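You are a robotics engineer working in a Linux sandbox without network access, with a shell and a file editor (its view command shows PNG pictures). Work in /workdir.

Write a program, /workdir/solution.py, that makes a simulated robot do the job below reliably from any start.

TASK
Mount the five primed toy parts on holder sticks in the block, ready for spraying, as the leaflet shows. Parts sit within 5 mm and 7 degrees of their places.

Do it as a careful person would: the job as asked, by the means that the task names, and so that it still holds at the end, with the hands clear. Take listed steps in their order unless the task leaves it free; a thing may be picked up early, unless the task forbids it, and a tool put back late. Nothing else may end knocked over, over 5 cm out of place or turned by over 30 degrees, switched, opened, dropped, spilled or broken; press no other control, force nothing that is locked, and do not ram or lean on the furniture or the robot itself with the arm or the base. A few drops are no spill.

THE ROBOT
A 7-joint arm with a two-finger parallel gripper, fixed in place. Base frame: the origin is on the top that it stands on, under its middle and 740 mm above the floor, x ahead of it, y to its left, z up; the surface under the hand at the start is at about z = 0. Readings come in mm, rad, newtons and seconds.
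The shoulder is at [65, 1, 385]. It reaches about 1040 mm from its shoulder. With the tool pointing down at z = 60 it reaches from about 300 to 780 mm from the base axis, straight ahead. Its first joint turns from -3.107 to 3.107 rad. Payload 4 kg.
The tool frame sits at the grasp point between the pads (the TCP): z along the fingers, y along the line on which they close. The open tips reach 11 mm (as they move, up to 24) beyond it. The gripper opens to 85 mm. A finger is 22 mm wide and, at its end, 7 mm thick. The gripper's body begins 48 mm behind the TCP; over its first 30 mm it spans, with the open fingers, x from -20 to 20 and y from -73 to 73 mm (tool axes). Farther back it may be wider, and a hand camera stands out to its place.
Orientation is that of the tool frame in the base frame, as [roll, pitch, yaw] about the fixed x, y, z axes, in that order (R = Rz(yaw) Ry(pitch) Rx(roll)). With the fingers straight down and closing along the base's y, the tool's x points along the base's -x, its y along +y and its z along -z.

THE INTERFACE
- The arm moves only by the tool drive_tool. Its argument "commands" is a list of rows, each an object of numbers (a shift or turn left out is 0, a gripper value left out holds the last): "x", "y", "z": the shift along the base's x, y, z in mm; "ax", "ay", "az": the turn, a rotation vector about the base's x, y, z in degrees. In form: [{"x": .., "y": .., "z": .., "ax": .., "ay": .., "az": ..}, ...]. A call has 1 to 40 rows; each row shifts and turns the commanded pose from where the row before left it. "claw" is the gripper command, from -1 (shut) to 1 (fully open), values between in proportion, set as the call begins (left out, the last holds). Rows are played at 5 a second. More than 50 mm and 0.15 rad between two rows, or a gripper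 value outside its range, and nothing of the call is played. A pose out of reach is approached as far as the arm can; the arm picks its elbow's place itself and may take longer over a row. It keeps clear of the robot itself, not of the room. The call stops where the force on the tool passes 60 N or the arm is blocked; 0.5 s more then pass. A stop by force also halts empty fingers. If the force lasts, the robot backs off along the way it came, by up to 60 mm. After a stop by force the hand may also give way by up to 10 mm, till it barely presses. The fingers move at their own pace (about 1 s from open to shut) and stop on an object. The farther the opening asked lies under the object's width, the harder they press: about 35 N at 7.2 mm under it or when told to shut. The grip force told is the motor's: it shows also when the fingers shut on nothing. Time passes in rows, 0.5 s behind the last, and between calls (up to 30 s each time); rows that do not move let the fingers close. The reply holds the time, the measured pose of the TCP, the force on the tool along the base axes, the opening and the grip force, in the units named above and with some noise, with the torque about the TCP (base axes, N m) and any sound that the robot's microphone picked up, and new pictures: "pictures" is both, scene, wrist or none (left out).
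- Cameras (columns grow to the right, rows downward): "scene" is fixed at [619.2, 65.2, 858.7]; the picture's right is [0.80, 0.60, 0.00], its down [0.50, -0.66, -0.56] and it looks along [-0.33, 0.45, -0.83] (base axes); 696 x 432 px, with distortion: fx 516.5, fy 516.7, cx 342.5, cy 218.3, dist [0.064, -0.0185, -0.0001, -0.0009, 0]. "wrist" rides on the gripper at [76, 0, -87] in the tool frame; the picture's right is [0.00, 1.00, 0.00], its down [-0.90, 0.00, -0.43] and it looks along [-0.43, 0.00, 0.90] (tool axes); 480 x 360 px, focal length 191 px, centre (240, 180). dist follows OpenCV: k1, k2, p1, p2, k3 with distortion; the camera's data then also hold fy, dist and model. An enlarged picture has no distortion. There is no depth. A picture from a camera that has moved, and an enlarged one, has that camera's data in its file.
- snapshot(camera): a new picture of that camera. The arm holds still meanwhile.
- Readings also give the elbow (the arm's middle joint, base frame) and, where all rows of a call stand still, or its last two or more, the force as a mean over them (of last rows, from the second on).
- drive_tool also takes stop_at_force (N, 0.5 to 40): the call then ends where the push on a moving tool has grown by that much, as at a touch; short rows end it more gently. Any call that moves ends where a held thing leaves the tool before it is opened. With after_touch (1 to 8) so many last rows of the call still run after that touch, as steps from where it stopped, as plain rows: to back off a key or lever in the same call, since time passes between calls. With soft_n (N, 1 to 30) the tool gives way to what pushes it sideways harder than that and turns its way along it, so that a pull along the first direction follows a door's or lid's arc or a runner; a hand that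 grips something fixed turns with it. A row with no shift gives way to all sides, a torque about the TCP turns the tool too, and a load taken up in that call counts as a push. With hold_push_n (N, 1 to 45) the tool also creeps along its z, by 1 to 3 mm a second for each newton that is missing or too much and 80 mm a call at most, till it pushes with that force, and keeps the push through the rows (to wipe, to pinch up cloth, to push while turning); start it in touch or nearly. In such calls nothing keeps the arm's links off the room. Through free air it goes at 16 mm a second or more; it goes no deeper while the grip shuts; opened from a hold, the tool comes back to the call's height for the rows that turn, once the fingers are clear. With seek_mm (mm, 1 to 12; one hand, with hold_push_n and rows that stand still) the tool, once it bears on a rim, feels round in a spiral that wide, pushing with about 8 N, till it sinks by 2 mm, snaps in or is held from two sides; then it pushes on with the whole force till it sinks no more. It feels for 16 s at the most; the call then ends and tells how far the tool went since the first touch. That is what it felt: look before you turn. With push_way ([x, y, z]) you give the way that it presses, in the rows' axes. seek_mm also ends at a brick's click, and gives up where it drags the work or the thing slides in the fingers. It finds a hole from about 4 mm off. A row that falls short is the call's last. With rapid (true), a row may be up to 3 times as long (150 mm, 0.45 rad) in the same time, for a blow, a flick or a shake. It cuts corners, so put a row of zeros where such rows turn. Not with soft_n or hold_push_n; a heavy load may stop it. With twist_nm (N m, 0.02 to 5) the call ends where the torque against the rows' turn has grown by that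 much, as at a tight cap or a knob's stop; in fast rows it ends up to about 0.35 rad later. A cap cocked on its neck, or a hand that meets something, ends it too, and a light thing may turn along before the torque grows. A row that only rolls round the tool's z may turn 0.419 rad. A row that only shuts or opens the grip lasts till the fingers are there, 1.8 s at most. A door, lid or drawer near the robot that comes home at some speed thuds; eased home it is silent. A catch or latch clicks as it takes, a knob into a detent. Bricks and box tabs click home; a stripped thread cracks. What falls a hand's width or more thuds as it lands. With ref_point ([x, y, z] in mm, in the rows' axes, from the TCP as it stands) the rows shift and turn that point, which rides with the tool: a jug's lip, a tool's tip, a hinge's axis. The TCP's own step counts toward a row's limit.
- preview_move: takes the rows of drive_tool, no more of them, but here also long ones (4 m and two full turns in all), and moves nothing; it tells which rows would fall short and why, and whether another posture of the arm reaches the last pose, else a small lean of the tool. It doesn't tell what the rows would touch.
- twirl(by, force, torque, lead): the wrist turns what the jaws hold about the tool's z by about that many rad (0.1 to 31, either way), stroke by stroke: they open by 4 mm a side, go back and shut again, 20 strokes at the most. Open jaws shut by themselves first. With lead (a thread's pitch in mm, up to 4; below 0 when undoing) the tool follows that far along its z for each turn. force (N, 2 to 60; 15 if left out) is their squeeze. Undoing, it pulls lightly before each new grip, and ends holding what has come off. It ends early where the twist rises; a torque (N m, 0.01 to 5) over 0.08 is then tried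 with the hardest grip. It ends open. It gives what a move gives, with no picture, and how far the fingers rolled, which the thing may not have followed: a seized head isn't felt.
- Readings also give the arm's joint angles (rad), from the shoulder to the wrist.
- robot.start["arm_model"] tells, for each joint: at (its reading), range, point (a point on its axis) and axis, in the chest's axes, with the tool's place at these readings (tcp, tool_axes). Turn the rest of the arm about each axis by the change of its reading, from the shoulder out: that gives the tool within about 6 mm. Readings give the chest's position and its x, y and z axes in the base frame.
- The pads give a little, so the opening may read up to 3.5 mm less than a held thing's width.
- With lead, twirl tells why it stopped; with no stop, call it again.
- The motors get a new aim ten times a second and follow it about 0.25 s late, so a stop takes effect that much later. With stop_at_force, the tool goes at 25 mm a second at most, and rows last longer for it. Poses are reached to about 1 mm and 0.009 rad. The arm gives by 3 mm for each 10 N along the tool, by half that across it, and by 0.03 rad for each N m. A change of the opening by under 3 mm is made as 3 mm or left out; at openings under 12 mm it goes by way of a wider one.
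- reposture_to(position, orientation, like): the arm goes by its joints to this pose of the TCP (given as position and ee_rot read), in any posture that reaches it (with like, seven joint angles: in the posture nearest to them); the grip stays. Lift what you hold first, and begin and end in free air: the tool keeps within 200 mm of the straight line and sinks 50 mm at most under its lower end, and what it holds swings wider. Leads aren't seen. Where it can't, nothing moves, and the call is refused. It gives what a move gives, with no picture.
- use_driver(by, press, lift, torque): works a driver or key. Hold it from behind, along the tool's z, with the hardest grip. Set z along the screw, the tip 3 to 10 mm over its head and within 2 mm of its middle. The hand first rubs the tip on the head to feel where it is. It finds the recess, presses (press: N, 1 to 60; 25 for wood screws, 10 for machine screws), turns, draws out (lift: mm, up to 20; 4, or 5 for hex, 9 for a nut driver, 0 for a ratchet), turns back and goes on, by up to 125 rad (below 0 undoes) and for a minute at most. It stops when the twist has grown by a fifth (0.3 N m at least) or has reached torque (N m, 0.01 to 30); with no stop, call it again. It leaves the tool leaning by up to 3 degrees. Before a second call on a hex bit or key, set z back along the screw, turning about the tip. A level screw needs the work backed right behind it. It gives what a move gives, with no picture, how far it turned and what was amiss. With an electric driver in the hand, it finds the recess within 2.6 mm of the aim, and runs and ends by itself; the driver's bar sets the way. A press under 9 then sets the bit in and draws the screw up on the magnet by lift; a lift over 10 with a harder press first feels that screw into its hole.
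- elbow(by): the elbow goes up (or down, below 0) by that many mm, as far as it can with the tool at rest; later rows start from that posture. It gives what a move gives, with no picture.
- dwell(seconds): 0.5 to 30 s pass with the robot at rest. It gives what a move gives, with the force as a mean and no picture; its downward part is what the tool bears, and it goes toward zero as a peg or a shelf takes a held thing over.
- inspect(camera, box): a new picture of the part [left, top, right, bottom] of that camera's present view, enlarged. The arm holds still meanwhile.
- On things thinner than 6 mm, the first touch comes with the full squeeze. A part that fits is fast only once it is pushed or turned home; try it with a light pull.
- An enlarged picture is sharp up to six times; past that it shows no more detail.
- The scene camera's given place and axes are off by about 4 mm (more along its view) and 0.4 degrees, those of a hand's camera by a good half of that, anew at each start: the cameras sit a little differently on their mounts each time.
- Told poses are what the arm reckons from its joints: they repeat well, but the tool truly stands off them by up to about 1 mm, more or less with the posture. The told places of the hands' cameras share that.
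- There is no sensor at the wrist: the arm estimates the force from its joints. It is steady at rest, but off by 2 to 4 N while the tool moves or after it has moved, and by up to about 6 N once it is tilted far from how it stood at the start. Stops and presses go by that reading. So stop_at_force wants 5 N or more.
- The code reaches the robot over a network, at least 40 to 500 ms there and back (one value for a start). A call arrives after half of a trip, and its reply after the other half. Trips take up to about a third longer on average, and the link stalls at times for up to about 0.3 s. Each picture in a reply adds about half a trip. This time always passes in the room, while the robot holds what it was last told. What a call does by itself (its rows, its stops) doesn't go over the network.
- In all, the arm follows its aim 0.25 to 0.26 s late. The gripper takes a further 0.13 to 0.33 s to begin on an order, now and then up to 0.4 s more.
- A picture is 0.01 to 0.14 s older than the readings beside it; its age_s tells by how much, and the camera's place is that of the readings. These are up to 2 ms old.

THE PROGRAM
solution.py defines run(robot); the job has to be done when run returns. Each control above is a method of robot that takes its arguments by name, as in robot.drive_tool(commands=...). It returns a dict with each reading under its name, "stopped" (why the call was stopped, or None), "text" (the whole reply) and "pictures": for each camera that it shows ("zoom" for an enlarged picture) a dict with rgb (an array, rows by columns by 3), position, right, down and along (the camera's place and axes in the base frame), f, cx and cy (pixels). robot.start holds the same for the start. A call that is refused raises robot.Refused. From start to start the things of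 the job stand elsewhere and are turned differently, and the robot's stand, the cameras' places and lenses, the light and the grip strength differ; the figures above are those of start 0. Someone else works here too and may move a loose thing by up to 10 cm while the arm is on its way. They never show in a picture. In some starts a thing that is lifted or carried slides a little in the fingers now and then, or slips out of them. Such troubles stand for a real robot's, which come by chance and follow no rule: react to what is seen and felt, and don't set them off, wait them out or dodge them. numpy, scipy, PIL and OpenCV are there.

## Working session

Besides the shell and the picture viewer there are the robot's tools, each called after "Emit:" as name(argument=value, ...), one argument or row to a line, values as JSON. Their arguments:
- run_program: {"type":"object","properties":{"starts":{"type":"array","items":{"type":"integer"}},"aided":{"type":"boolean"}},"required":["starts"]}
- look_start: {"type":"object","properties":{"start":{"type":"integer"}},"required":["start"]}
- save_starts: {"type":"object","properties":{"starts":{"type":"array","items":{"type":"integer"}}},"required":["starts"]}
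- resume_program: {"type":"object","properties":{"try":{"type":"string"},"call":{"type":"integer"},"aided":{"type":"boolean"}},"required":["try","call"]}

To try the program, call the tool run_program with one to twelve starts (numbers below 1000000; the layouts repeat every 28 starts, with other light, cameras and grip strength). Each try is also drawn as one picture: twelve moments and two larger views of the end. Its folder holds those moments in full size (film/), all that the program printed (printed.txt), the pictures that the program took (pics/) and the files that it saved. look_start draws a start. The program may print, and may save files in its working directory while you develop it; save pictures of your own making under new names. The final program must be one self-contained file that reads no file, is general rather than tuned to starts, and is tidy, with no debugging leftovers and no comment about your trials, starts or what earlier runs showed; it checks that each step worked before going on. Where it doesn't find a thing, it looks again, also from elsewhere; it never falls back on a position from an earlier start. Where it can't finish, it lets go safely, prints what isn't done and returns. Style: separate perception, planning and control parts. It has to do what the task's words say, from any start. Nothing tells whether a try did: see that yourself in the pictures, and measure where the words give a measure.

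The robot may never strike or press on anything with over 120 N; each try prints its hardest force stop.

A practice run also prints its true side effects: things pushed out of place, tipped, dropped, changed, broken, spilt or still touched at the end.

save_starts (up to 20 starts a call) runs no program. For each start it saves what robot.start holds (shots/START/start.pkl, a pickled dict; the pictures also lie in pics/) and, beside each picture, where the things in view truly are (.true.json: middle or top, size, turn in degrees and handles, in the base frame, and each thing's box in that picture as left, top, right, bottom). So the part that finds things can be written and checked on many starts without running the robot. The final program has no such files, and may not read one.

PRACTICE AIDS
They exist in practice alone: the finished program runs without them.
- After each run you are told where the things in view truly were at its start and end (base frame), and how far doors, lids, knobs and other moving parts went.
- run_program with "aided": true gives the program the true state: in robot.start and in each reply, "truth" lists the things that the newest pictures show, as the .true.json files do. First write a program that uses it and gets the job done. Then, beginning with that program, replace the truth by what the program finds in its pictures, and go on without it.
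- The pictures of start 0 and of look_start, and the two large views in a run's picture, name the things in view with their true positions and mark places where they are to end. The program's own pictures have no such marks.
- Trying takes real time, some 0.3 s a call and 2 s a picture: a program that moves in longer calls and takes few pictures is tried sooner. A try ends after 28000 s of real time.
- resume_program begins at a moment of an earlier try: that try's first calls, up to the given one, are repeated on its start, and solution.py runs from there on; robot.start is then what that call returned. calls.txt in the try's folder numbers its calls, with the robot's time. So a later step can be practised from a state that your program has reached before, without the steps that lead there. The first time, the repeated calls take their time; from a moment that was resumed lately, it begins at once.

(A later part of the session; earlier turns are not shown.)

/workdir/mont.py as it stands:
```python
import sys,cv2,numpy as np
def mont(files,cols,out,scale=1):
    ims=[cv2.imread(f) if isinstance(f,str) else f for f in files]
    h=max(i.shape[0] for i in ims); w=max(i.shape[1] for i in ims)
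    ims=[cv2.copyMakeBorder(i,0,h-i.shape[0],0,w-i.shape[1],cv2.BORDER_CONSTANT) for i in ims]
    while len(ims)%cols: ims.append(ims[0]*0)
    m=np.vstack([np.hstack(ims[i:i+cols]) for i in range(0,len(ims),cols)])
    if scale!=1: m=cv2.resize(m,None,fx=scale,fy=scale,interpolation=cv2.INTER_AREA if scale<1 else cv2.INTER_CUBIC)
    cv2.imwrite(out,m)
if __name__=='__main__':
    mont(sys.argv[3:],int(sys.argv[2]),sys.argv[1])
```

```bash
    def floor_at(self, points):
        """The height of the board or the table under points."""
        flat = np.asarray(points) * [1, 1, 0] + UP * (self.board.middle[2] - 1)
        return np.where(self.board.solid.distance(flat) < 0, BOARD_TOP, 0.0)


'''+s[b:]
s=s.replace('''SADDLE_HEIGHT = 25.0  # of the axis of a stick that lies in the rack
''','''SADDLES = [(x, y + side, 7.5) for y, stick in zip((-96, -48, 0, 48, 96), (LONG, SHORT, LONG, SHORT, LONG))
           for x in (-160.5, -124.5 - stick.length) for side in (-6, 6)]  # on the board, as balls
SADDLE_RADIUS = 5.5
''')
s=s.replace('''WALL_GAP = 240  # free room past the board's end that is far from the rack
''','''WALL = box((580, 2000), (-2000, 2000), (-100, 2000))  # in the board's frame: no room is counted on past the far end
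''')
open(p,'w').write(s)

p='/workdir/src/3_planning.py'; s=open(p).read()
a=s.index('    def __init__(self, world, without=()):'); b=s.index('    def hand_room')
s=s[:a]+'''    def __init__(self, world, without=()):
        self.floors = [TABLE, world.board.solid] + ([world.block.solid] if world.block else [])
        self.tall = STAND + [world.leaflet.solid.grown(10) if world.leaflet else UNDER_LEAFLET_HEIGHT]
        self.balls = balls_of(thing for thing in world.things if thing not in without)
        if world.rack_known:
            saddles = carried(world.board.pose, SADDLES)
            self.balls = np.vstack([self.balls, np.c_[saddles, np.full(len(saddles), SADDLE_RADIUS)]])
            self.tall.append(WALL.moved(world.board.pose))

'''+s[b:]
s=s.replace('''        self.kinematics, self.scene_eye = kinematics, scene_eye
''','''        self.kinematics, self.scene_eye = kinematics, scene_eye
        self.shunned = []  # tool poses that led to trouble
''')
s=s.replace('''        order = np.argsort(cost.min(1))''','''        for pose in self.shunned:
            cost += 2 * np.exp(-(((poses - pose)[:, :3] / [0.4, 0.4, 0.4, 40]) ** 2).sum((1, 2)))[:, None]
        order = np.argsort(cost.min(1))''')
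s=s.replace('''    def viewpoint(self, space, target, distance, opening, near, slants=(0, 20, 35), headings=range(0, 360, 20)):
        """A stance from which the hand camera looks down at the target, slanting by one of the given degrees."""
        slant, heading, lean = np.array(list(product(slants, headings, (1, -1))), float).T
        rotation = yawed(np.radians(heading)) @ turn(np.outer(np.pi + np.radians(slant) * lean, [1, 0, 0]))
        poses = pose_of(target - distance * rotation[..., 2], rotation) @ inverse(SIGHT_PAST_FINGERS)
        found = self.stances(space, poses, poses, opening, near, extra=abs(slant - slants[0]) / 30)
        return found[0] if found else None
''','''    def viewpoint(self, space, target, distance, headings, slant, near):
        """A stance from which the hand camera looks down at a target, about as far off, turned and slanted as asked."""
        heading, off, slants, reach = np.array(list(product(
            headings, np.radians([0, -15, 15, -35, 35, -70, 70]), range(-45, 46, 15), distance * np.array([1, 1.3])))).T
        rotation = yawed(heading + off) @ turn(np.outer(np.pi + np.radians(slants), [1, 0, 0]))
        poses = pose_of(target - reach[:, None] * rotation[..., 2], rotation) @ inverse(SIGHT_PAST_FINGERS)
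        extra = abs(abs(slants) - slant) / 30 + 2 * abs(off) + 2 * (reach / distance - 1)
        return next(iter(self.stances(space, poses, poses, 85, near, extra)), None)
''')
a=s.index('    def placing('); b=s.index('    def room_along')
s=s[:a]+'''    def placing(self, space, held, poses, near, extra):
        """The best stance that puts the held thing in one of the poses, in the scene camera's sight if it can."""
        tools = poses @ inverse(held.pose)
        eyes = carried(inverse(tools), [self.scene_eye])[:, 0]
        hidden = np.min([b.entry(eyes, unit(place_of(held.pose) - eyes)) for b in hand_model(40, None)[0]], 0) < np.inf
        extra = extra + 0.6 * hidden + 0.7 * np.radians(degrees_between(axis_of(tools), -UP)) ** 4 / 2
        hovers = shifted(tools, UP * self.HOVER)
        return next(iter(self.stances(space, tools, hovers, open_width(held.kind), near, extra, held.kind.width)), None)

    def mounting(self, space, world, held, hole, near):
        """The best stance that mounts the held thing; a stick may be let go a little above the hole's bottom."""
        gaps = np.array([0, 3, 6, 9] if held.kind in STICKS else [0])
        poses = pose_of(world.seat(held.kind, hole) + np.outer(gaps, UP)[:, None], self.SPINS).reshape(-1, 4, 4)
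        return self.placing(space, held, poses, near, np.repeat(gaps, len(self.SPINS)) / 8)

    def free_spots(self, space, world):
        """A few places on the board, and their costs, that have room round them and are easy to reach."""
        spots = carried(world.board.pose, grid((290, 100), 20)) + UP * 20
        room = nearest(space.floors[2:] + space.tall + [ARM_BASE], spots)
        room = np.minimum(room, (np.linalg.norm(spots[:, None] - space.balls[:, :3], axis=-1) - space.balls[:, 3]).min(1))
        costs = (np.maximum(90 - room, 0) / 25) ** 2 + ((np.linalg.norm(spots[:, :2], axis=1) - 540) / 150) ** 2
        chosen = []
        for i in np.argsort(costs):
            if len(chosen) < 4 and room[i] > 35 and all(np.linalg.norm(spots[i] - spots[j]) > 70 for j in chosen):
                chosen.append(i)
        return zip(spots[chosen], costs[chosen])

    def setting_down(self, space, world, held, near, upright):
        """The best stance that stands the held thing on the board, or lays it there with its top towards the robot."""
        kind, poses, costs = held.kind, [], []
        lying = all_round(20) @ pitched(kind.lying_tilt)
        closing = np.arctan2(held.pose[1, 0], held.pose[1, 1])
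        rotations = self.SPINS if upright else np.concatenate([lying @ yawed(side - closing) for side in (0, np.pi)])
        for spot, cost in self.free_spots(space, world):
            axes = rotations[:, :, 2]
            feet = (spot - axes * kind.length / 2) * [1, 1, 0] + np.outer(BOARD_TOP + kind.depth_under(axes), UP)
            poses += [pose_of(feet + UP * gap, rotations) for gap in (0.5, 3.5, 6.5)]
            blocked = np.where(space.thing_room(kind, poses[-1])[1] > 8, 0, np.inf)
            blocked[world.block.solid.distance(feet) < 15] = np.inf
            costs += [cost + blocked + gap + 1.5 * (1 + axes[:, :2] @ unit(spot[:2])) * (not upright) for gap in (0, 1, 3)]
        return self.placing(space, held, np.concatenate(poses), near, np.concatenate(costs)) if poses else None

    def destinations(self, world, kind, without=()):
        """Where a held thing may go, each with its extra cost and the planning of a stance for it."""
        space = Space(world, without)
        for rank, hole in enumerate(world.free_holes(kind)):
            yield 3.0 * rank, hole, lambda held, near, hole=hole: self.mounting(space, world, held, hole, near)
        for upright in (True, False) if kind in PARTS else (False,):
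            yield 6.0 if upright else 12.0, None, lambda held, near, up=upright: self.setting_down(space, world, held, near, up)

    def delivery(self, world, held, near):
        """The hole (None for the board) and the stance that a held thing is best brought to."""
        best = (np.inf, None, None)
        for extra, hole, plan in self.destinations(world, held.kind):
            stance = plan(held, near) if extra < best[0] else None
            if stance and extra + stance.cost < best[0]:
                best = (extra + stance.cost, hole, stance)
        return best[1:]

    def choose_grasp(self, world, kind, near):
        """The grasp on any loose thing of a kind that costs least together with what follows it."""
        choices = [(thing, self.grasps(world, thing, near)) for thing in world.loose if thing.kind is kind]
        trials = [(extra + grasps[0].stance.cost, extra, plan, grasps) for thing, grasps in choices if grasps
                  for extra, _, plan in self.destinations(world, kind, [thing])]
        best = (np.inf, None)
        for _, extra, plan, grasps in sorted(trials, key=lambda trial: trial[0]):
            known = {}
            for grasp in grasps:
                if extra + grasp.stance.cost + 1 >= best[0]:
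                    break
                key = tuple(np.round(np.r_[axis_of(grasp.held.pose) * 30, place_of(grasp.held.pose) / 2]))
                if key not in known:
                    known[key] = plan(grasp.held, grasp.stance.angles)
                if known[key]:
                    best = min(best, (extra + grasp.stance.cost + known[key].cost, grasp), key=lambda b: b[0])
        return best[1]

'''+s[b:]
s=s.replace('''    @property
    def in_hand(self):
        return inverse(self.stance.pose) @ self.thing.pose
''','''    @property
    def held(self):
        """The thing in the tool's frame."""
        return Thing(self.thing.kind, inverse(self.stance.pose) @ self.thing.pose)
''')
s=s.replace("PICK_HOVER = 55.0","HOVER = 55.0").replace("self.PICK_HOVER","self.HOVER").replace("SPINS = yawed(np.radians(np.arange(0, 360, 10)))","SPINS = all_round(10)")
s=s.replace('''        extra = 3 * abs(slope) + (0 if is_stick else skew / 15 + 0.5 * tilt ** 2)
''','''        tip_unseen = rotation[..., 0] @ axis > 0
        extra = 3 * abs(slope) + (1.0 * tip_unseen if is_stick else skew / 15 + 0.5 * tilt ** 2)
''')
open(p,'w').write(s)
EOF
cat > src/5_job.py <<'EOF'
# ======================================================================================================================
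# The job
# ======================================================================================================================

class Job:
    MOST_TROUBLES, MOST_TRIPS = 14, 30
    SEEN = 0.3  # the match from which a thing counts as found
    SEATED = 3.5, 5.0  # how far (mm, degrees) a thing may be off its place

    def __init__(self, robot):
        self.robot = robot
        self.arm = Arm(robot)
        self.eyes = Eyes(robot, self.arm)
        self.planner = Planner(self.arm.kinematics, self.eyes.lens(self.eyes.scene).eye)
        self.world = None
        self.held = None  # in the tool's frame
        self.calibrated = False
        self.false_alarms = 0

    def run(self):
        troubles = trips = 0
        surveyed = current = False
        while troubles < self.MOST_TROUBLES and trips < self.MOST_TRIPS:
            try:
                if not current:
                    self.survey()
                    surveyed = current = True
                kind = self.held.kind if self.held else self.next_kind()
                if kind:
                    trips, surveyed = trips + 1, False
                    if self.held or self.fetch(kind):
                        self.deliver()
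                elif surveyed:
                    break
                else:
                    current = False
            except (Trouble, self.robot.Refused) as trouble:
                print("Trouble:", trouble)
                troubles, current = troubles + 1, False
        self.wind_up()

    def next_kind(self):
        """The first step of the leaflet that is open and has its things at hand."""
        at_hand = {thing.kind for thing in self.world.loose}
        return next((kind for kind in KIT if kind in at_hand and self.world.free_holes(kind)), None)

    def wind_up(self):
        """Leaves the hand empty and clear, and tells what isn't done."""
        try:
            if self.held:
                stances = (self.planner.setting_down(Space(self.world), self.world, self.held, self.arm.angles, upright)
                           for upright in (self.held.kind in PARTS, False))
                self.set_down(next(filter(None, stances), None))
            self.rise_to(300)
        except (Trouble, self.robot.Refused) as trouble:
            print("Trouble:", trouble)
        done = [kind for kind, _ in self.world.mounted] if self.world else []
        missing = [f"{count - done.count(kind)} x {kind.name}" for kind, count in KIT.items() if done.count(kind) < count]
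        print("Not mounted: " + ", ".join(missing) if missing else "All five parts are mounted.")

    # Moving

    def check_grip(self):
        if self.held and self.arm.opening < 0.6 * self.held.kind.width:
            name, self.held = self.held.kind.name, None
            raise Trouble(f"the {name} has left the fingers")

    def check_move(self, arrived):
        self.check_grip()
        if not arrived:
            raise Trouble(f"a move fell short ({self.arm.stopped})")

    def rise_to(self, height):
        if self.arm.pose[2, 3] < height:
            self.arm.glide(shifted(self.arm.pose, UP * (height - self.arm.pose[2, 3])), pace=40)

    def travel(self, stance):
        """Brings the tool to a stance's hover."""
        if not stance:
            raise Trouble("no pose of the arm is free for the next step")
        for route in self.planner.routes(Space(self.world), self.arm.angles, stance.angles, self.arm.opening, self.held):
            try:
                for angles in route:
                    self.check_move(self.arm.swing(angles))
                return
            except self.robot.Refused:
                if angles is not route[0]:
                    break
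        self.planner.shunned.append(stance.pose)
        self.rise_to(self.arm.pose[2, 3] + 60)
        raise Trouble("no free way to the next pose")

    def let_go(self, thing):
        """Opens the fingers round a thing that now stands by itself, and draws back."""
        self.arm.open_to(open_width(thing.kind))
        self.held = None
        self.world.loose.append(thing)
        self.check_move(self.arm.glide(self.planner.way_out(Space(self.world), self.arm.pose, self.arm.angles, self.arm.opening)))

    # Looking

    def carried_thing(self):
        return Thing(self.held.kind, self.arm.pose @ self.held.pose)

    def in_sight(self):
        return self.world.things + ([self.carried_thing()] if self.held else [])

    def blinded(self, views):
        for view in views:
            view.blinds = view.blinds + [t.solid.grown(-1) for t in (self.world.block, self.world.leaflet) if t]
        return views

    def look_at(self, points, margin=15.0):
        return self.blinded([self.eyes.look(camera, points, margin) for camera in (self.eyes.wrist, self.eyes.scene)])

    def look_from(self, target, distance, headings, slant=0):
        self.travel(self.planner.viewpoint(Space(self.world), target, distance, headings, slant, self.arm.angles))

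    def look_over_board(self, along=0.0, slant=0):
        board = self.world.board
        self.look_from(carried(board.pose, [(along, 0, 0)])[0], 450, yaw_of(board.pose) + np.array([0, np.pi]), slant)

    def get_bearings(self):
        """Finds the board, the leaflet and the block, and learns from the block how the cameras truly sit."""
        self.rise_to(380)
        board = find_board([self.eyes.look(self.eyes.scene)])
        if board.match < self.SEEN:
            self.rise_to(self.arm.pose[2, 3] + 100)
            board = find_board([self.eyes.look(camera) for camera in (self.eyes.scene, self.eyes.wrist)])
        if board.match < 0.5 * self.SEEN:
            raise Trouble("the board isn't in sight")
        world = self.world = World(Thing(BOARD, pose_of(board.middle * [1, 1, 0] + UP * BOARD_TOP, yawed(yaw_of(board.pose)))))
        self.look_over_board()
        overview = [self.eyes.look(camera) for camera in (self.eyes.scene, self.eyes.wrist)]
        fit({world.board: ON_THE_LEVEL}, overview[1:], (15, 8, 4, 2))
        fit({world.board: FIXED, self.eyes.scene: SCENE_CAMERA_PLAY}, overview[:1], (15, 8, 4, 2))
        world.leaflet, world.block = find_leaflet(overview, world.board), find_block(overview, world.board)
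        scene = self.eyes.look(self.eyes.scene, world.block.solid.rim_points(300), 25)
        close, heading = [], np.arctan2(self.arm.pose[1, 1], self.arm.pose[0, 1])
        for turned, distance, slant in ((0, 230, 0), (2.0, 280, 30), (-2.0, 280, 30)):
            self.look_from(world.block.middle, distance, [heading + turned], slant)
            close.append(self.eyes.look(self.eyes.wrist, world.block.solid.rim_points(300), 25))
        self.eyes.wrist.pose = np.eye(4)
        world.block = find_block(close, world.board)
        fit({world.block: ON_THE_LEVEL, self.eyes.wrist: HAND_CAMERA_PLAY}, close, (4, 3, 2, 1, 1, 0.7))
        fit({world.board: ON_THE_LEVEL}, overview[1:], (4, 2))
        fit({world.block: FIXED, world.board: Play((2, 2, 0), (0, 0, 0.3)), self.eyes.scene: SCENE_CAMERA_PLAY},
            [overview[0], scene], (8, 5, 3, 2, 1, 1))
        if min(match_of(world.block, [view])[0] for view in close + [scene]) < self.SEEN:
            self.eyes.wrist.pose, self.eyes.scene.pose = np.eye(4), np.eye(4)
            raise Trouble("the pictures of the block don't agree")
        self.calibrated = True

    def survey(self):
        """Finds all things anew, and looks from further places while any is missing."""
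        if not self.calibrated:
            self.get_bearings()
        if not self.held:
            self.arm.open_to(max(self.arm.opening, 26))
        for along, slant in ((0, 0), (200, 15), (-200, 15), (0, 30)):
            self.look_over_board(along, slant)
            self.take_stock()
            kinds = [thing.kind for thing in self.in_sight()]
            if all(kinds.count(kind) == count for kind, count in KIT.items()):
                return
        print("Not all things are in sight.")

    def take_stock(self):
        world = self.world
        tiles = [carried(world.board.pose, grid((150, 180), 30, (0, 40)) + [x, 0, 0]) for x in (-290, 0, 290)]
        views = [self.eyes.look(camera, tile) for tile in tiles for camera in (self.eyes.wrist, self.eyes.scene)]
        held = [self.carried_thing()] if self.held else []
        block = best_fit([Thing(BLOCK, world.block.pose)], views, (3, 2, 1), others=list(world.mounted.values()) + held)
        if block.match < self.SEEN:
            block = find_block(views, world.board)
        if block.match < 0.6 * self.SEEN:
            raise Trouble("the block isn't in sight")
        world.block, world.loose = block, []
        self.blinded(views)
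        if world.mounted:
            self.check_seats(held)
        others = self.in_sight()
        sticks = [identify_stick(cork, views, others) for cork in cork_spots(views, world)]
        parts = []
        for middle in round_spots(views, world):
            close = self.blinded([self.eyes.look(self.eyes.scene, middle[None], 45)]) + views
            parts.append(identify_part(middle, close, world, PARTS, whiteness(middle, views, world.board), others))
        for thing in spaced(sticks, 7) + spaced(parts, 30):
            if thing.match > 0.75 * self.SEEN and [t.kind for t in self.in_sight()].count(thing.kind) < KIT[thing.kind]:
                world.loose.append(thing)
        lying = [thing.middle for thing in world.loose if thing.kind in STICKS]
        if lying and not world.rack_known:
            if np.median(carried(inverse(world.board.pose), lying)[:, 0]) > 0:
                world.board.pose = world.board.pose @ pose_of(rotation=yawed(np.pi))
            world.rack_known = True

    def check_seats(self, others):
        """Keeps as mounted only what is seen in its place; what sits askew there counts as loose."""
        world = self.world
        views = self.look_at(np.array([world.seat(*key) + UP * rise for key in world.mounted for rise in (25, key[0].length)]), 30)
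        world.mounted = {key: Thing(key[0], pose_of(world.seat(*key))) for key in world.mounted}
        for key, thing in list(world.mounted.items()):
            found = follow(thing, views, world.things + others)
            covered = thing.kind in STICKS and any(HOLDER[kind] is thing.kind and kind in PARTS and hole == key[1]
                                                   for kind, hole in world.mounted)
            if covered or found.shown < 0.3:
                continue
            del world.mounted[key]
            if found.match > 0.75 * self.SEEN:
                self.book(found, key)

    def book(self, thing, key):
        """Enters a thing that was seen at a seat as mounted, or as loose if it is too far off."""
        off = np.linalg.norm(thing.middle - self.world.seat(*key) - UP * thing.kind.waist)
        if off < self.SEATED[0] and degrees_between(axis_of(thing.pose), UP) < self.SEATED[1]:
            self.world.mounted[key] = thing
        else:
            self.world.loose.append(thing)
        return key in self.world.mounted

    def check_surroundings(self):
        """Raises trouble if something has been moved since it was last seen."""
        views = self.blinded([self.eyes.look(self.eyes.wrist), self.eyes.look(self.eyes.scene, self.world.board.solid.rim_points(700))])
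        others = self.in_sight()
        gone = [thing for thing in self.world.loose + [self.world.block] if has_gone(thing, views, others)]
        if gone and self.false_alarms < 2:
            self.false_alarms += 1
            raise Trouble(f"a {gone[0].kind.name} isn't where it was")

    # Handling

    def fetch(self, kind):
        """Picks up a thing of that kind. Returns False if a closer look calls for a new plan."""
        world, arm = self.world, self.arm
        grasp = self.planner.choose_grasp(world, kind, arm.angles)
        if not grasp:
            raise Trouble(f"no {kind.name} can be gripped")
        planned, stance = grasp.thing, grasp.stance
        arm.open_to(open_width(kind))
        self.travel(stance)
        self.check_surroundings()
        views, others = self.look_at(planned.balls()[:, :3], 30), [t for t in world.things if t is not planned]
        thing = follow(planned, views, others)
        if kind in PARTS and thing.middle[2] < BLOCK_TOP:
            thing = identify_part(thing.middle + axis_of(thing.pose), views, world, [kind], others=others)
        if thing.match < 0.75 * self.SEEN:
            self.planner.shunned.append(stance.pose)
            raise Trouble(f"the {kind.name} isn't where it was")
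        world.loose[world.loose.index(planned)] = thing
        if np.linalg.norm(thing.middle - planned.middle) > 5 or degrees_between(axis_of(thing.pose), axis_of(planned.pose)) > 10:
            return False
        change = pose_of(thing.middle, aligning(axis_of(planned.pose), axis_of(thing.pose))) @ pose_of(-planned.middle)
        target = change @ stance.pose
        way_back = place_of(stance.hover) - place_of(stance.pose)
        self.check_move(arm.glide(shifted(target, way_back * 0.7)))
        arrived = arm.glide(target, pace=5, stop_at_force=12) and arm.settle(target)
        if arrived:
            in_hand = inverse(arm.pose) @ thing.pose
            arm.open_to(0)
        if not arrived or not -5 < arm.opening - kind.width < (2 if kind in STICKS else 8):
            self.planner.shunned.append(stance.pose)
            opening = arm.opening
            arm.open_to(open_width(kind))
            arm.glide(shifted(arm.pose, way_back))
            raise Trouble(f"the grip on the {kind.name} failed at an opening of {opening:.0f} mm")
        world.loose.remove(thing)
        self.held = Thing(kind, in_hand)
        self.check_move(arm.glide(shifted(arm.pose, UP * 12), pace=6) and arm.glide(shifted(target, way_back + UP * 10)))
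        self.measure_held([self.eyes.look(self.eyes.wrist)])
        return True

    def measure_held(self, views):
        thing = find_held(self.carried_thing(), self.arm.pose, views)
        if thing.match > self.SEEN:
            self.held.pose = inverse(self.arm.pose) @ thing.pose

    def deliver(self):
        hole, stance = self.planner.delivery(self.world, self.held, self.arm.angles)
        if hole is None:
            self.set_down(stance)
        else:
            self.mount(hole, stance)

    def aimed(self, place, axis=UP):
        """The tool pose nearest to the present one that puts the held thing's foot at a place."""
        thing = self.carried_thing().pose
        return pose_of(place, aligning(axis_of(thing), axis)) @ shifted(self.arm.pose, -place_of(thing))

    def set_down(self, stance):
        self.travel(stance)
        goal = stance.pose @ self.held.pose
        self.check_surroundings()
        self.measure_held(self.look_at(self.carried_thing().balls()[:, :3], 30))
        target = self.aimed(place_of(goal), axis_of(goal))
        self.check_move(self.arm.glide(shifted(target, UP * 30)))
        self.arm.glide(target, pace=4, stop_at_force=6)
        self.check_grip()
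        self.let_go(self.carried_thing())
        raise Trouble("a thing was set down to be gripped anew")

    def sight_seat(self, hole, search):
        """Measures the held thing and its seat in the same pictures. Returns the middle of the hole's or cork's top."""
        world, kind, arm = self.world, self.held.kind, self.arm
        key = HOLDER[kind], hole
        holder = Thing(key[0], world.mounted[key].pose) if kind in PARTS else None
        mouth = world.seat(kind, hole) + UP * (CORK_LENGTH if holder else HOLE_DEPTH)
        spots = np.vstack([self.carried_thing().balls()[:, :3], mouth, world.seat(*key) + UP * HOLE_DEPTH])
        views = self.look_at(spots, 45)
        views[1].camera = Camera("scene", self.eyes.scene.pose)
        if search:
            self.measure_held(views)
        thing, block = self.carried_thing(), Thing(BLOCK, world.block.pose)
        plays = {thing: held_play(arm.pose), block: Play((2, 2, 0.7), (0.1, 0.1, 0.5)), views[1].camera: Play((1, 1, 1), (0, 0, 0))}
        others = [t for k, t in world.mounted.items() if k != key] + world.loose + [thing]
        if holder:
            plays[holder] = Play((1.5, 1.5, 0.7), (1, 1, 0))
            others.append(holder)
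        fit(plays, views, (3, 2, 1, 0.7), others)
        if block.match < 0.75 * self.SEEN or (holder and holder.match < 0.75 * self.SEEN):
            raise Trouble(f"the seat of the {kind.name} isn't where it was")
        world.block, self.held.pose = block, inverse(arm.pose) @ thing.pose
        if holder:
            world.mounted[key] = holder
            return carried(holder.pose, [UP * holder.kind.length])[0]
        return world.seat(kind, hole) + UP * HOLE_DEPTH

    def mount(self, hole, stance):
        world, kind, arm = self.world, self.held.kind, self.arm
        planned = self.held.pose
        gap = max((stance.pose @ planned)[2, 3] - world.seat(kind, hole)[2], 0) + 0.5
        self.travel(stance)
        self.check_surroundings()
        mouth = self.sight_seat(hole, search=True)
        slid, turned = map(np.linalg.norm, pose_error(planned, self.held.pose))
        room = min(Space(world).hand_room(self.aimed(world.seat(kind, hole) + UP * gap), open_width(kind), kind.width))
        if slid > 20 or turned > 0.3 or room < 0:
            return
        for attempt in range(3):
            self.check_move(arm.glide(self.aimed(mouth + UP * 8)))
            mouth = self.sight_seat(hole, search=attempt > 0)
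            self.check_move(arm.settle(self.aimed(mouth + UP * 3)))
            if self.push_home(mouth, world.seat(kind, hole) + UP * gap, feel=attempt > 0):
                break
            self.check_move(arm.glide(shifted(arm.pose, UP * (mouth[2] + 8 - self.carried_thing().pose[2, 3]))))
        else:
            self.planner.shunned.append(stance.pose)
            arm.glide(shifted(arm.pose, UP * 30))
            raise Trouble(f"the {kind.name} doesn't go onto its seat")
        placed = Thing(kind, pose_of(world.seat(kind, hole)))
        self.let_go(placed)
        views = self.look_at(placed.balls()[:, :3], 30)
        thing = follow(placed, views, world.things)
        world.loose.remove(placed)
        if thing.match < 0.75 * self.SEEN:
            world.mounted[kind, hole] = placed
            raise Trouble(f"the {kind.name} isn't seen on its seat")
        if not self.book(thing, (kind, hole)):
            raise Trouble(f"the {kind.name} sits askew")
        self.false_alarms = 0
        print(f"Mounted a {kind.name}.")

    def push_home(self, mouth, seat, feel):
        """Lowers the held thing from just over the mouth onto its seat. Returns whether it got there."""
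        target = self.aimed(seat)
        self.arm.glide(target, pace=3, stop_at_force=8)
        self.check_grip()
        entered = mouth[2] - self.carried_thing().pose[2, 3] > 4
        if not entered and feel:
            self.arm.feel_down()
            self.check_grip()
            entered = mouth[2] - self.carried_thing().pose[2, 3] > 4
            target = shifted(self.arm.pose, UP * (target[2, 3] - self.arm.pose[2, 3]))
        if entered and self.arm.pose[2, 3] - target[2, 3] > 1.5:
            self.arm.glide(target, pace=2, stop_at_force=25)
            self.check_grip()
        return self.arm.pose[2, 3] - target[2, 3] < 3


def run(robot):
    Job(robot).run()
EOF
python3 - <<'EOF'
p='/workdir/src/4_control.py'; s=open(p).read()
s=s.replace('''    def open_to(self''','''    def feel_down(self):
        """Presses down lightly and feels round till the held thing sinks into its seat."""
        self.read(self.robot.drive_tool(commands=[{"x": 0.0}] * 3, hold_push_n=8, seek_mm=4, push_way=[0, 0, -1]))

    def open_to(self''')
open(p,'w').write(s)
p='/workdir/src/2_perception.py'; s=open(p).read()
s=s.replace('''FIXED = Play((0, 0, 0), (0, 0, 0))
''','''FIXED = Play((0, 0, 0), (0, 0, 0))
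SCENE_CAMERA_PLAY = Play((4, 4, 6), (0.4, 0.4, 0.4))
HAND_CAMERA_PLAY = Play((2.5, 2.5, 3.5), (0.3, 0.3, 0.3))
''')
open(p,'w').write(s)
EOF
cat > dev.py <<'EOF'
"""Development wrapper: logs what the job does and keeps every view with the fits made on it."""
import sys,time,pickle,traceback; sys.path.insert(0,'/workdir')
import sol, viz
from viz import *
LOG=None; T0=time.time()
def log(*a):
    print(f'{time.time()-T0:5.0f}',*a,file=LOG,flush=True)
def fmt(x):
    if isinstance(x,Thing): return f'{x.kind.name[:5]}@{x.middle.round(1)}t{degrees_between(axis_of(x.pose),UP):.1f}m{x.match:.2f}s{x.shown:.1f}'
    return str(x)
STATE={'n':0,'depth':0,'job':None}
def save(tag,views,things,others=()):
    ims=[]
    for v in views[:6]:
        im=draw(v,things,balls=()); ims.append(cv2.resize(im,(int(im.shape[1]*360/im.shape[0]),360),interpolation=cv2.INTER_AREA))
    STATE['n']+=1; name=f'o{STATE["n"]:03d}_{tag}'; mont(ims,min(len(ims),3),name+'.jpg'); return name
def wrap_fn(name,views_at):
    f=getattr(sol,name)
    def g(*a,**k):
        r=f(*a,**k); vs=a[views_at]
        extra=''
        if name in('find_held','follow'): extra='moved '+str((r.middle-a[0].middle).round(1))+f' {degrees_between(axis_of(r.pose),axis_of(a[0].pose)):.1f}deg per view '+str([round(float(match_of(r,[v])[0]),2) for v in vs])
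        log('   ',name,fmt(r),extra,save(name,vs,[r])); return r
    setattr(sol,name,g)
for n,i in (('find_board',0),('find_block',0),('find_leaflet',0),('identify_part',1),('identify_stick',1),('follow',1),('find_held',2)): wrap_fn(n,i)
_fit=sol.fit
def fit_(plays,views,reaches,others=()):
    before={b:b.pose.copy() for b in plays}; _fit(plays,views,reaches,others)
    if len(plays)>1:
        th=[b for b in plays if isinstance(b,Thing)]
        log('    joint',' | '.join((fmt(b) if b in th else b.name)+' d'+str((place_of(b.pose)-place_of(before[b])).round(1))+f'{np.degrees(np.linalg.norm(pose_error(b.pose,before[b])[1])):.1f}' for b in plays),save('joint',views,th))
sol.fit=fit_
_gone=sol.has_gone
def gone_(thing,views,others):
    r=_gone(thing,views,others); looks=[match_of(thing,[v],others,slack=1.5) for v in views]
    if r or (max(l[1] for l in looks)>.75 and max(l[0] for l in looks)<.35): log('    gone?',r,fmt(thing),np.round(looks,2).tolist(),save('gone',views,[thing]))
    return r
sol.has_gone=gone_
def wrap_m(cls,name,after=None):
    f=getattr(cls,name)
    def g(self,*a,**k):
        if not after: log(name,*[fmt(x) if isinstance(x,Thing) else getattr(x,'name',x if isinstance(x,(int,float)) else '') for x in a])
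        r=f(self,*a,**k)
        if after: after(self,r,*a,**k)
        return r
    setattr(cls,name,g)
for n in ('survey','get_bearings','fetch','mount','set_down','wind_up'): wrap_m(Job,n)
wrap_m(Job,'take_stock',lambda s,r:log('  stock',[fmt(t) for t in s.world.loose],[(k[0].name[:5],k[1]) for k in s.world.mounted]))
wrap_m(Job,'travel',lambda s,r,st:log(f'  travel cost {st.cost:.1f} tilt {degrees_between(axis_of(st.pose),-UP):.0f}',s.arm.angles))
wrap_m(Job,'push_home',lambda s,r,mouth,seat,feel:log('  push',r,'foot-seat',(place_of(s.carried_thing().pose)-seat).round(1),'F',STATE['last'].get('force')))
wrap_m(Job,'book',lambda s,r,t,key:log('  book',r,(t.middle-s.world.seat(*key)-UP*t.kind.waist).round(1),f'{degrees_between(axis_of(t.pose),UP):.1f}'))
class Spy:
    def __init__(s,r): s.r=r; s.start=r.start; s.Refused=r.Refused; s.n=0
    def __getattr__(s,name):
        f=getattr(s.r,name)
        def g(**k):
            s.n+=1
            try: r=f(**k)
            except s.r.Refused as e: log(f'   #{s.n} REFUSED',name,str(e)[:200]); raise
            if 'position' in r:
                STATE['last']=r
                keys=('time_s','position','ee_rot','force','ft_torque','opening','grasp_force','joint angles','elbow','chest','joints allow')
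                extra=[l for l in r['text'].split('\n') if l and not l.startswith(keys)] if name!='snapshot' else []
                if r['stopped'] or 'claw' in k or extra or max(map(abs,r['force']))>9: log(f'   #{s.n} {name} t{r["time_s"]:.0f}',r['position'],'open',r['opening'],'F',r['force'],r['stopped'] or '',' '.join(extra)[:200])
            return r
        return g
def run(robot):
    global LOG,T0
    LOG=open('log.txt','w'); T0=time.time(); said=[]
    def say(*a): log('PRINT',*a); said.append(' '.join(map(str,a)))
    sol.print=say
    try: sol.run(Spy(robot))
    except Exception: log(traceback.format_exc()); print(traceback.format_exc()[-600:])
    print('; '.join(s for s in said if not s.startswith('Mounted')),f'[{time.time()-T0:.0f}s]')
EOF
cat > wrapper.py <<'EOF'
import sys; sys.path.insert(0,'/workdir')
from dev import run
EOF
python3 build.py; cp wrapper.py solution.py; python3 -c "import solution"; python3 -m pyflakes sol.py 2>/dev/null
```

```text
(no output)
```

Emit:
run_program(
  starts=[16],
)

```text
start 16: the program ran to its end; ended at 714 s after 424 calls; force stops 0; side effects: none; picture: runs/017_start16/film.png
truly, at the start (base frame, mm): stick block middle [353.0, 433.0, 32.0], turned 90.0 degrees; long holder stick middle [481.0, 222.0, 25.0], turned 180.0 degrees; long holder stick middle [385.0, 223.0, 25.0], turned 180.0 degrees; long holder stick middle [289.0, 224.0, 25.0], turned 180.0 degrees; short holder stick middle [433.0, 242.0, 25.0], turned 180.0 degrees; short holder stick middle [337.0, 242.0, 25.0], turned 180.0 degrees; primed toy head middle [480.0, 463.0, 34.0], turned -31.0 degrees; primed toy head middle [377.0, 608.0, 34.0], turned 58.0 degrees; primed toy head middle [272.0, 697.0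, 34.0], turned 131.0 degrees; primed toy body middle [254.0, 424.0, 37.0], turned -38.0 degrees; primed toy body middle [357.0, 728.0, 37.0], turned 71.0 degrees; work board middle [383.0, 433.0, 12.0], turned 90.0 degrees; spraying stand leaflet middle [91.0, 479.0, 133.0], turned 95.0 degrees
truly, at the end (base frame, mm): stick block middle [353.0, 433.0, 32.0], turned 90.0 degrees; long holder stick middle [486.0, 349.0, 19.0], turned -40.0 degrees; long holder stick middle [332.0, 490.0, 59.0], turned -7.0 degrees; long holder stick middle [289.0, 224.0, 25.0], turned 180.0 degrees; short holder stick middle [433.0, 242.0, 25.0], turned 180.0 degrees; short holder stick middle [337.0, 242.0, 25.0], turned 180.0 degrees; primed toy head middle [480.0, 463.0, 34.0], turned -31.0 degrees; primed toy head middle [377.0, 608.0, 34.0], turned 58.0 degrees; primed toy head middle [272.0, 697.0, 34.0], turned 131.0 degrees; primed toy body middle [254.0, 424.0, 37.0], turned -38.0 degrees; primed toy body middle [357.0, 728.0, 37.0], turned 71.0 degrees; work board middle [383.0, 433.0, 12.0], turned 90.0 degrees; spraying stand leaflet middle [91.0, 479.0, 133.0], turned 95.0 degrees
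Trouble: the long stick isn't seen on its seat; Trouble: no free way to the next pose; Trouble: no free way to the next pose; Trouble: no free way to the next pose; Trouble: no free way to the next pose; Trouble: no free way to the next pose; Trouble: no free way to the next pose; Trouble: no free way to the next pose; Trouble: no free way to the next pose; Trouble: no free way to the next pose; Trouble: no free way to the next pose; Trouble: no free way to the next pose; Trouble: no free way to the next pose; Trouble: no free way to the next pose; Trouble: a thing was set down to be gripped anew; Not mounted: 3 x long stick, 2 x short stick, 2 x body, 3 x head [922s]
```

```bash
cd /workdir/runs/017_start16 && head -60 log.txt | cut -c1-260
```

```text
    0 survey
    0 get_bearings
    5     find_board board@[393.  429.3   8.7]t0.2m0.72s0.9  o001_find_board
    7   travel cost 0.6 tilt 12 [ 0.75  0.83 -0.01  0.76 -0.14  1.71  2.36]
    8     joint board@[380.7 429.7  12. ]t0.0m0.72s0.9 d[0. 0. 0.]0.0 | scene d[-3.3 -2.   2.3]0.5 o002_joint
   14     find_leaflet leafl@[185.3 487.8  -0.7]t0.2m0.65s1.4  o003_find_leaflet
   20     find_block block@[350.6 432.6  52. ]t0.0m0.38s2.0  o004_find_block
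   26   travel cost 0.1 tilt 12 [ 0.81  0.9   0.01  1.22 -0.18  1.18  2.41]
   31   travel cost 0.7 tilt 17 [ 0.75  0.57  0.02  1.72 -0.43  0.8  -1.58]
   35   travel cost 0.5 tilt 17 [ 1.    0.99 -0.03  0.86  0.06  1.59  0.1 ]
   41     find_block block@[352. 433.  52.]t0.0m0.36s3.0  o005_find_block
   41     joint block@[352.1 432.9  52. ]t0.0m0.61s3.0 d[ 0.1 -0.1  0. ]0.1 | wrist d[ 0.2  1.2 -2.4]0.1 o006_joint
   41     joint block@[352.1 432.9  52. ]t0.0m0.55s2.0 d[0. 0. 0.]0.0 | board@[382.6 431.5  12. ]t0.0m0.76s1.1 d[ 0.7 -0.   0. ]0.0 | scene d[-0.6  0.6 -2.2]0.2 o007_joint
   43    #13 drive_tool t51 [367.2, 470.3, 234.4] open 85.1 F [-0.5, 0.7, -0.4]  mean force: [-0.5, 0.64, -0.48]
   46   travel cost 0.4 tilt 12 [ 1.15  0.44  0.02  1.47  0.21  1.15 -1.22]
   50     identify_stick short@[432.3 245.2  24. ]t88.8m0.44s4.0  o008_identify_stick
   51     identify_stick short@[337.2 245.5  25.9]t90.4m0.44s4.0  o009_identify_stick
   51     identify_stick long @[289.2 207.7  26.5]t90.8m0.46s4.0  o010_identify_stick
   52     identify_stick long @[385.  207.3  25.9]t91.0m0.49s4.0  o011_identify_stick
   52     identify_stick long @[480.2 206.8  24.4]t89.0m0.50s3.4  o012_identify_stick
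   58     identify_part head@[479.8 462.8  28.6]t0.0m0.67s5.3  o013_identify_part
   62     identify_part head@[376.9 607.1  28.6]t0.0m0.67s5.0  o014_identify_part
   64     identify_part head@[271.2 696.2  28.1]t0.0m0.56s4.3  o015_identify_part
   67     identify_part body@[356.8 727.2  29.6]t0.0m0.70s3.8  o016_identify_part
   71     identify_part body@[252.6 423.6  29.1]t0.0m0.54s5.6  o017_identify_part
   73     identify_part head@[608.2 522.3  22.1]t120.7m0.25s2.3  o018_identify_part
   76     identify_part head@[598.2 557.5  16.1]t118.3m0.18s3.2  o019_identify_part
   79     identify_part head@[219.6 581.5  19.4]t145.1m0.16s4.9  o020_identify_part
   82     identify_part head@[221.2 517.8  22.9]t116.0m0.17s4.9  o021_identify_part
   85     identify_part head@[222.  547.6  23.6]t116.9m0.18s5.0  o022_identify_part
   85   stock ['long @[480.2 206.8  24.4]t89.0m0.50s3.4', 'long @[385.  207.3  25.9]t91.0m0.49s4.0', 'long @[289.2 207.7  26.5]t90.8m0.46s4.0', 'short@[432.3 245.2  24. ]t88.8m0.44s4.0', 'short@[337.2 245.5  25.9]t90.4m0.44s4.0', 'body@[356.8 727.2  29.6]t0.0m
   85 fetch long stick
   89    #31 drive_tool t90 [326.5, 432.5, 360.3] open 25.8 F [0.0, 1.7, 0.2]  mean force: [-0.08, 1.7, 0.25]
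   93   travel cost 1.1 tilt 35 [ 0.08  0.84 -0.01  2.27  1.5  -0.6  -0.04]
   95     follow long @[384.  207.7  24.3]t90.4m0.62s1.9 moved [-1.   0.4 -1.6] 0.7deg per view [0.56, 0.68] o023_follow
  100    #43 drive_tool t109 [384.2, 203.9, 38.6] open 7.6 F [1.3, -0.6, 0.0]  mean force: [1.39, -0.58, 0.0]
  103     find_held long @[383.4 199.4  82.5]t51.6m0.41s0.5 moved [-0.3 -6.9 -7.1] 38.5deg per view [0.41] o024_find_held
  104 mount 2 
  112   travel cost 0.6 tilt 17 [ 0.95  0.73  0.01  1.69  2.71 -0.56  1.15]
  116     find_held long @[329.9 499.8 160. ]t0.5m0.27s0.8 moved [ 0.2 -3.3  3.6] 0.5deg per view [0.38, 0.06] o025_find_held
  116     joint long @[329.4 502.7 158.4]t0.7m0.26s0.8 d[ 0.1 -1.   2. ]0.5 | block@[352.4 433.   51.9]t0.0m0.64s0.8 d[ 0.3 -0.  -0.1]0.0 | scene d[0.3 0.2 0.2]0.0 o026_joint
  119     joint long @[330.5 502.8 134.2]t0.5m0.24s0.7 d[ 0.7 -0.7 -1.2]0.7 | block@[352.4 432.8  52. ]t0.0m0.67s0.8 d[ 0.  -0.2  0.1]0.0 | scene d[0.1 0.2 0.1]0.0 o027_joint
  125    #59 drive_tool t134 [333.2, 488.5, 121.9] open 7.6 F [1.1, -1.4, -0.2] stopped in row 10: the force on the tool changed by as much as was asked; the commanded pose now lies on the row's line, as far along as the tool got stopped in row 10: the force o
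  127   push True foot-seat [0.3 2.  2.9] F [0.9, 0.7, 3.1]
  131    #61 drive_tool t138 [334.8, 486.0, 115.0] open 25.5 F [1.0, -1.1, -0.7]  mean force: [1.0, -1.05, -0.62]
  133     follow long @[328.8 503.5 101.9]t0.1m0.13s1.5 moved [-2.2  0.5 -0.2] 0.1deg per view [0.24, 0.0] o028_follow
  133 PRINT Trouble: the long stick isn't seen on its seat
  133 survey
  133    #65 drive_tool t142 [338.0, 470.6, 200.9] open 25.5 F [1.8, -1.6, -0.5]  mean force: [1.72, -1.54, -0.5]
  138   travel cost 0.9 tilt 12 [ 1.14  0.44 -0.    1.46  0.22  1.16 -1.23]
  142     follow long @[329.3 504.9 102.2]t0.2m0.06s1.6 moved [-1.4  1.8  0.2] 0.2deg per view [0.12, -0.0] o029_follow
  144     identify_stick short@[337.2 245.2  26. ]t89.5m0.44s4.0  o030_identify_stick
  144     identify_stick long @[288.6 207.4  25.8]t89.1m0.41s4.0  o031_identify_stick
  145     identify_stick short@[432.8 245.   24.8]t89.4m0.46s4.0  o032_identify_stick
  145     identify_stick long @[480.3 206.8  24.4]t89.0m0.50s3.5  o033_identify_stick
  146     identify_stick short@[352.8 550.8  21. ]t83.4m0.25s2.2  o034_identify_stick
  147     identify_stick short@[294.2 536.1  27.5]t89.0m0.26s3.3  o035_identify_stick
  153     identify_part head@[479.8 462.7  28.6]t0.0m0.70s5.2  o036_identify_part
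  157     identify_part head@[376.8 607.3  28.5]t0.0m0.67s5.0  o037_identify_part
  159     identify_part head@[271.  696.3  27.9]t0.0m0.57s4.3  o038_identify_part
```

```bash
cd /workdir/runs/017_start16 && python3 ../../mont.py ../../my/o.png 2 o023*.jpg o024*.jpg o025*.jpg o027*.jpg && grep -n "REFUSED\|PRINT\|find_held\|travel" log.txt | sed -n 8,26p | cut -c1-250
```

```text
39:  112   travel cost 0.6 tilt 17 [ 0.95  0.73  0.01  1.69  2.71 -0.56  1.15]
40:  116     find_held long @[329.9 499.8 160. ]t0.5m0.27s0.8 moved [ 0.2 -3.3  3.6] 0.5deg per view [0.38, 0.06] o025_find_held
47:  133 PRINT Trouble: the long stick isn't seen on its seat
50:  138   travel cost 0.9 tilt 12 [ 1.14  0.44 -0.    1.46  0.22  1.16 -1.23]
69:  181   travel cost 0.5 tilt 27 [ 1.52  0.88  0.01  0.83  0.48  1.42 -1.59]
88:  231   travel cost 0.4 tilt 27 [ 1.43 -0.02  0.01  2.27  0.61  0.92 -1.81]
108:  277   travel cost 1.0 tilt 40 [ 0.02  0.93  0.    1.95  1.85 -0.74 -0.39]
111:  287     find_held long @[478.9 207.4  73.2]t105.3m0.49s0.5 moved [ -0.7   0.7 -15.5] 15.5deg per view [0.49] o080_find_held
113:  288    #136 REFUSED reposture_to it found no way there; nothing moved
114:  289    #137 REFUSED reposture_to it found no way there; nothing moved
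115:  290    #138 REFUSED reposture_to it found no way there; nothing moved
116:  290    #139 REFUSED reposture_to it found no way there; nothing moved
117:  291    #140 REFUSED reposture_to it found no way there; nothing moved
118:  291    #141 REFUSED reposture_to it found no way there; nothing moved
119:  292    #142 REFUSED reposture_to it found no way there; nothing moved
120:  293    #143 REFUSED reposture_to it found no way there; nothing moved
121:  294 PRINT Trouble: no free way to the next pose
123:  295    #145 REFUSED reposture_to it found no way there; nothing moved
124:  295    #146 REFUSED reposture_to it found no way there; nothing moved
```

View /workdir/my/o.png

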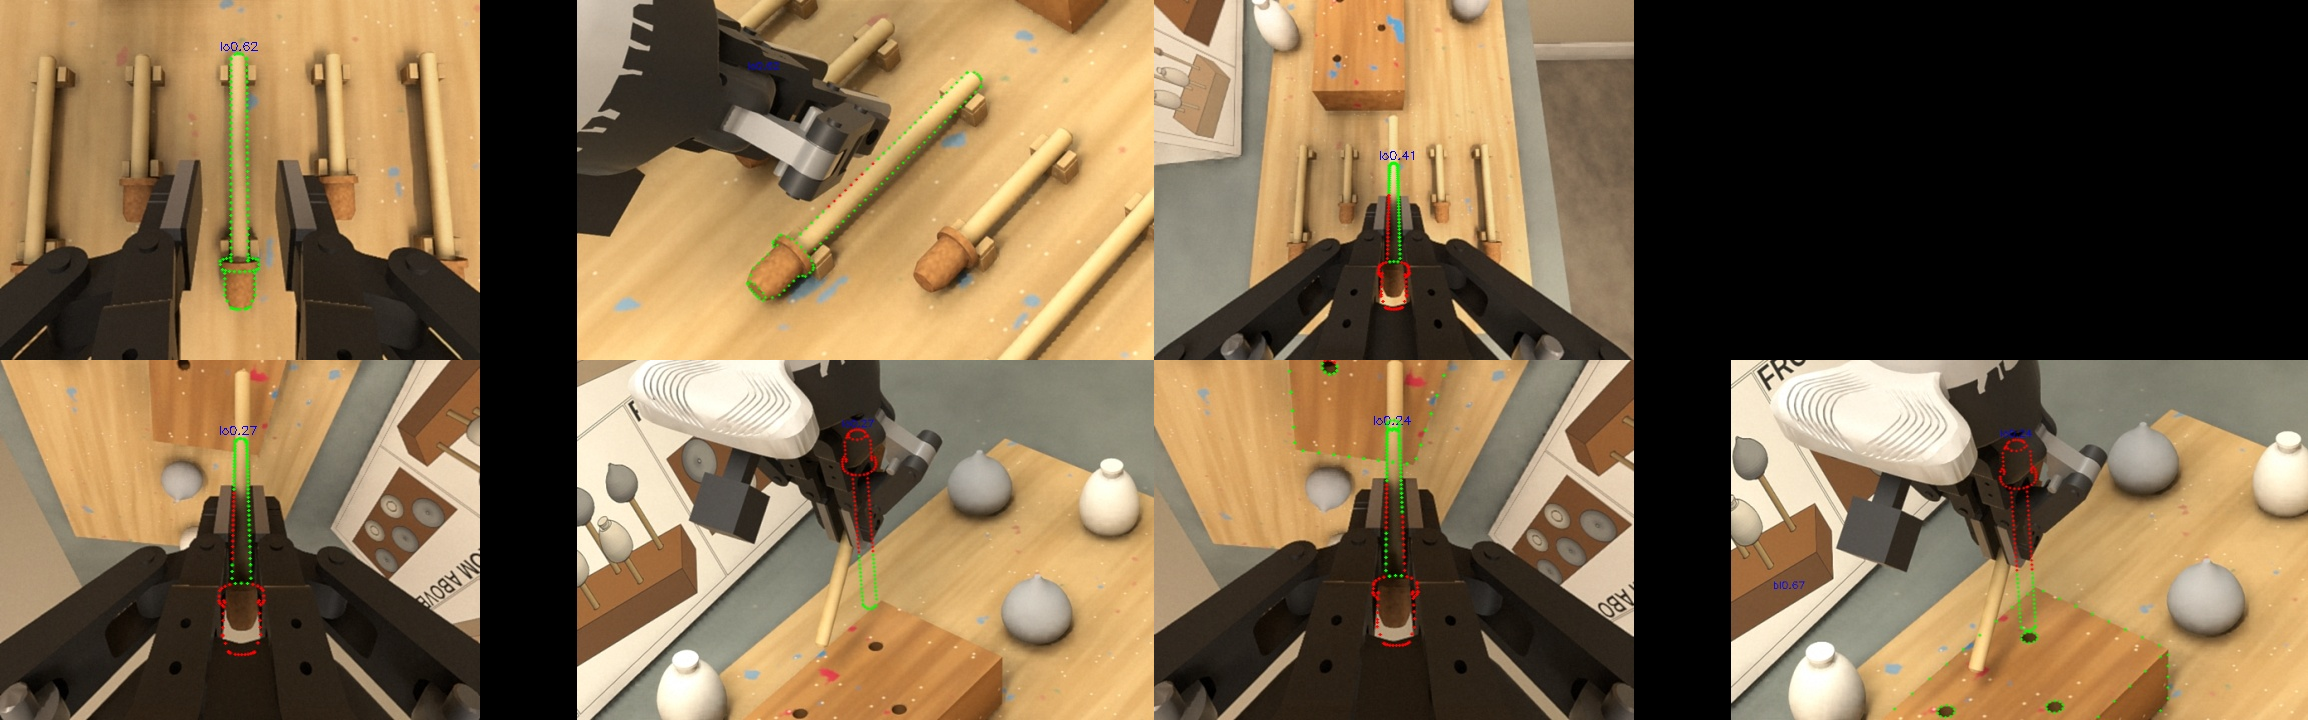

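```bash
cd /workdir/runs/017_start16 && sed -n 105,135p log.txt | grep -v REFUSED | cut -c1-200; grep -n "travel\|PRINT\|mount\|set_down" log.txt | sed -n 14,60p | cut -c1-120 | tail -32; sed -n 130,140p calls.txt
```

```text
  271   stock ['long @[480.6 206.5  25.2]t89.5m0.49s3.8', 'short@[432.7 245.2  24.5]t89.4m0.45s4.5', 'short@[336.7 245.4  25.2]t89.1m0.43s4.5', 'long @[288.4 207.7  25.4]t89.2m0.42s4.2', 'long @[290.1
  271 fetch long stick
  274    #122 drive_tool t264 [235.9, 233.0, 334.3] open 25.5 F [2.8, -0.7, -0.4]  mean force: [2.81, -0.77, -0.37]
  277   travel cost 1.0 tilt 40 [ 0.02  0.93  0.    1.95  1.85 -0.74 -0.39]
  279     follow long @[480.  207.1  23.8]t89.8m0.57s1.5 moved [-0.6  0.5 -1.4] 0.5deg per view [0.55, 0.59] o079_follow
  284    #132 drive_tool t281 [479.6, 206.6, 37.8] open 7.6 F [2.1, 1.1, -0.6]  mean force: [1.98, 1.15, -0.67]
  287     find_held long @[478.9 207.4  73.2]t105.3m0.49s0.5 moved [ -0.7   0.7 -15.5] 15.5deg per view [0.49] o080_find_held
  287 mount 2 
  294 PRINT Trouble: no free way to the next pose
  294 survey
  300 PRINT Trouble: no free way to the next pose
  300 survey
  303   travel cost 1.2 tilt 12 [ 0.93  0.84  0.44  0.8   2.69 -1.74 -0.63]
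  309     identify_stick short@[138.9 941.5  10.9]t90.2m0.11s0.7  o081_identify_stick
  309     identify_stick short@[337.1 245.2  25.9]t89.4m0.45s4.0  o082_identify_stick
112:  287 mount 2 
121:  294 PRINT Trouble: no free way to the next pose
131:  300 PRINT Trouble: no free way to the next pose
133:  303   travel cost 1.2 tilt 12 [ 0.93  0.84  0.44  0.8   2.69 -1.74 -0.63]
160:  356 PRINT Trouble: no free way to the next pose
162:  358   travel cost 0.8 tilt 12 [ 0.93  0.84  0.46  0.8   2.68 -1.74 -0.62]
187:  408 PRINT Trouble: no free way to the next pose
189:  410   travel cost 0.8 tilt 12 [ 0.94  0.84  0.48  0.8   2.67 -1.74 -0.62]
215:  459 PRINT Trouble: no free way to the next pose
217:  461   travel cost 0.8 tilt 12 [ 0.94  0.84  0.5   0.8   2.65 -1.75 -0.61]
242:  514 PRINT Trouble: no free way to the next pose
244:  516   travel cost 0.8 tilt 12 [ 0.93  0.84  0.46  0.8   2.68 -1.74 -0.63]
270:  569 PRINT Trouble: no free way to the next pose
272:  570   travel cost 0.8 tilt 12 [ 0.94  0.84  0.48  0.8   2.66 -1.74 -0.62]
297:  623 PRINT Trouble: no free way to the next pose
299:  625   travel cost 0.8 tilt 12 [ 0.93  0.84  0.46  0.8   2.67 -1.74 -0.62]
326:  680 PRINT Trouble: no free way to the next pose
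328:  682   travel cost 0.8 tilt 12 [ 0.94  0.84  0.48  0.8   2.66 -1.74 -0.62]
347:  735 PRINT Trouble: no free way to the next pose
349:  740   travel cost 1.0 tilt 12 [ 0.93  0.84  0.47  0.8   2.67 -1.74 -0.62]
376:  798 PRINT Trouble: no free way to the next pose
378:  800   travel cost 0.8 tilt 12 [ 0.94  0.84  0.49  0.81  2.66 -1.74 -0.62]
404:  852 PRINT Trouble: no free way to the next pose
406:  854   travel cost 0.8 tilt 12 [ 0.93  0.84  0.47  0.81  2.67 -1.73 -0.62]
432:  906 PRINT Trouble: no free way to the next pose
434:  906 set_down 
435:  912   travel cost 1.3 tilt 22 [ 0.99  0.85  0.44  1.94  1.59 -0.3  -1.7 ]
438:  922 PRINT Trouble: a thing was set down to be gripped anew
439:  922 PRINT Not mounted: 3 x long stick, 2 x short stick, 2 x body, 3 x head
130 278.2 s drive_tool
131 279.4 s drive_tool
132 281.0 s drive_tool
133 282.7 s drive_tool
134 284.3 s drive_tool
135 284.7 s snapshot
136 290.0 s drive_tool
137 295.5 s drive_tool
138 299.5 s reposture_to
139 299.9 s inspect
140 300.4 s inspect
```

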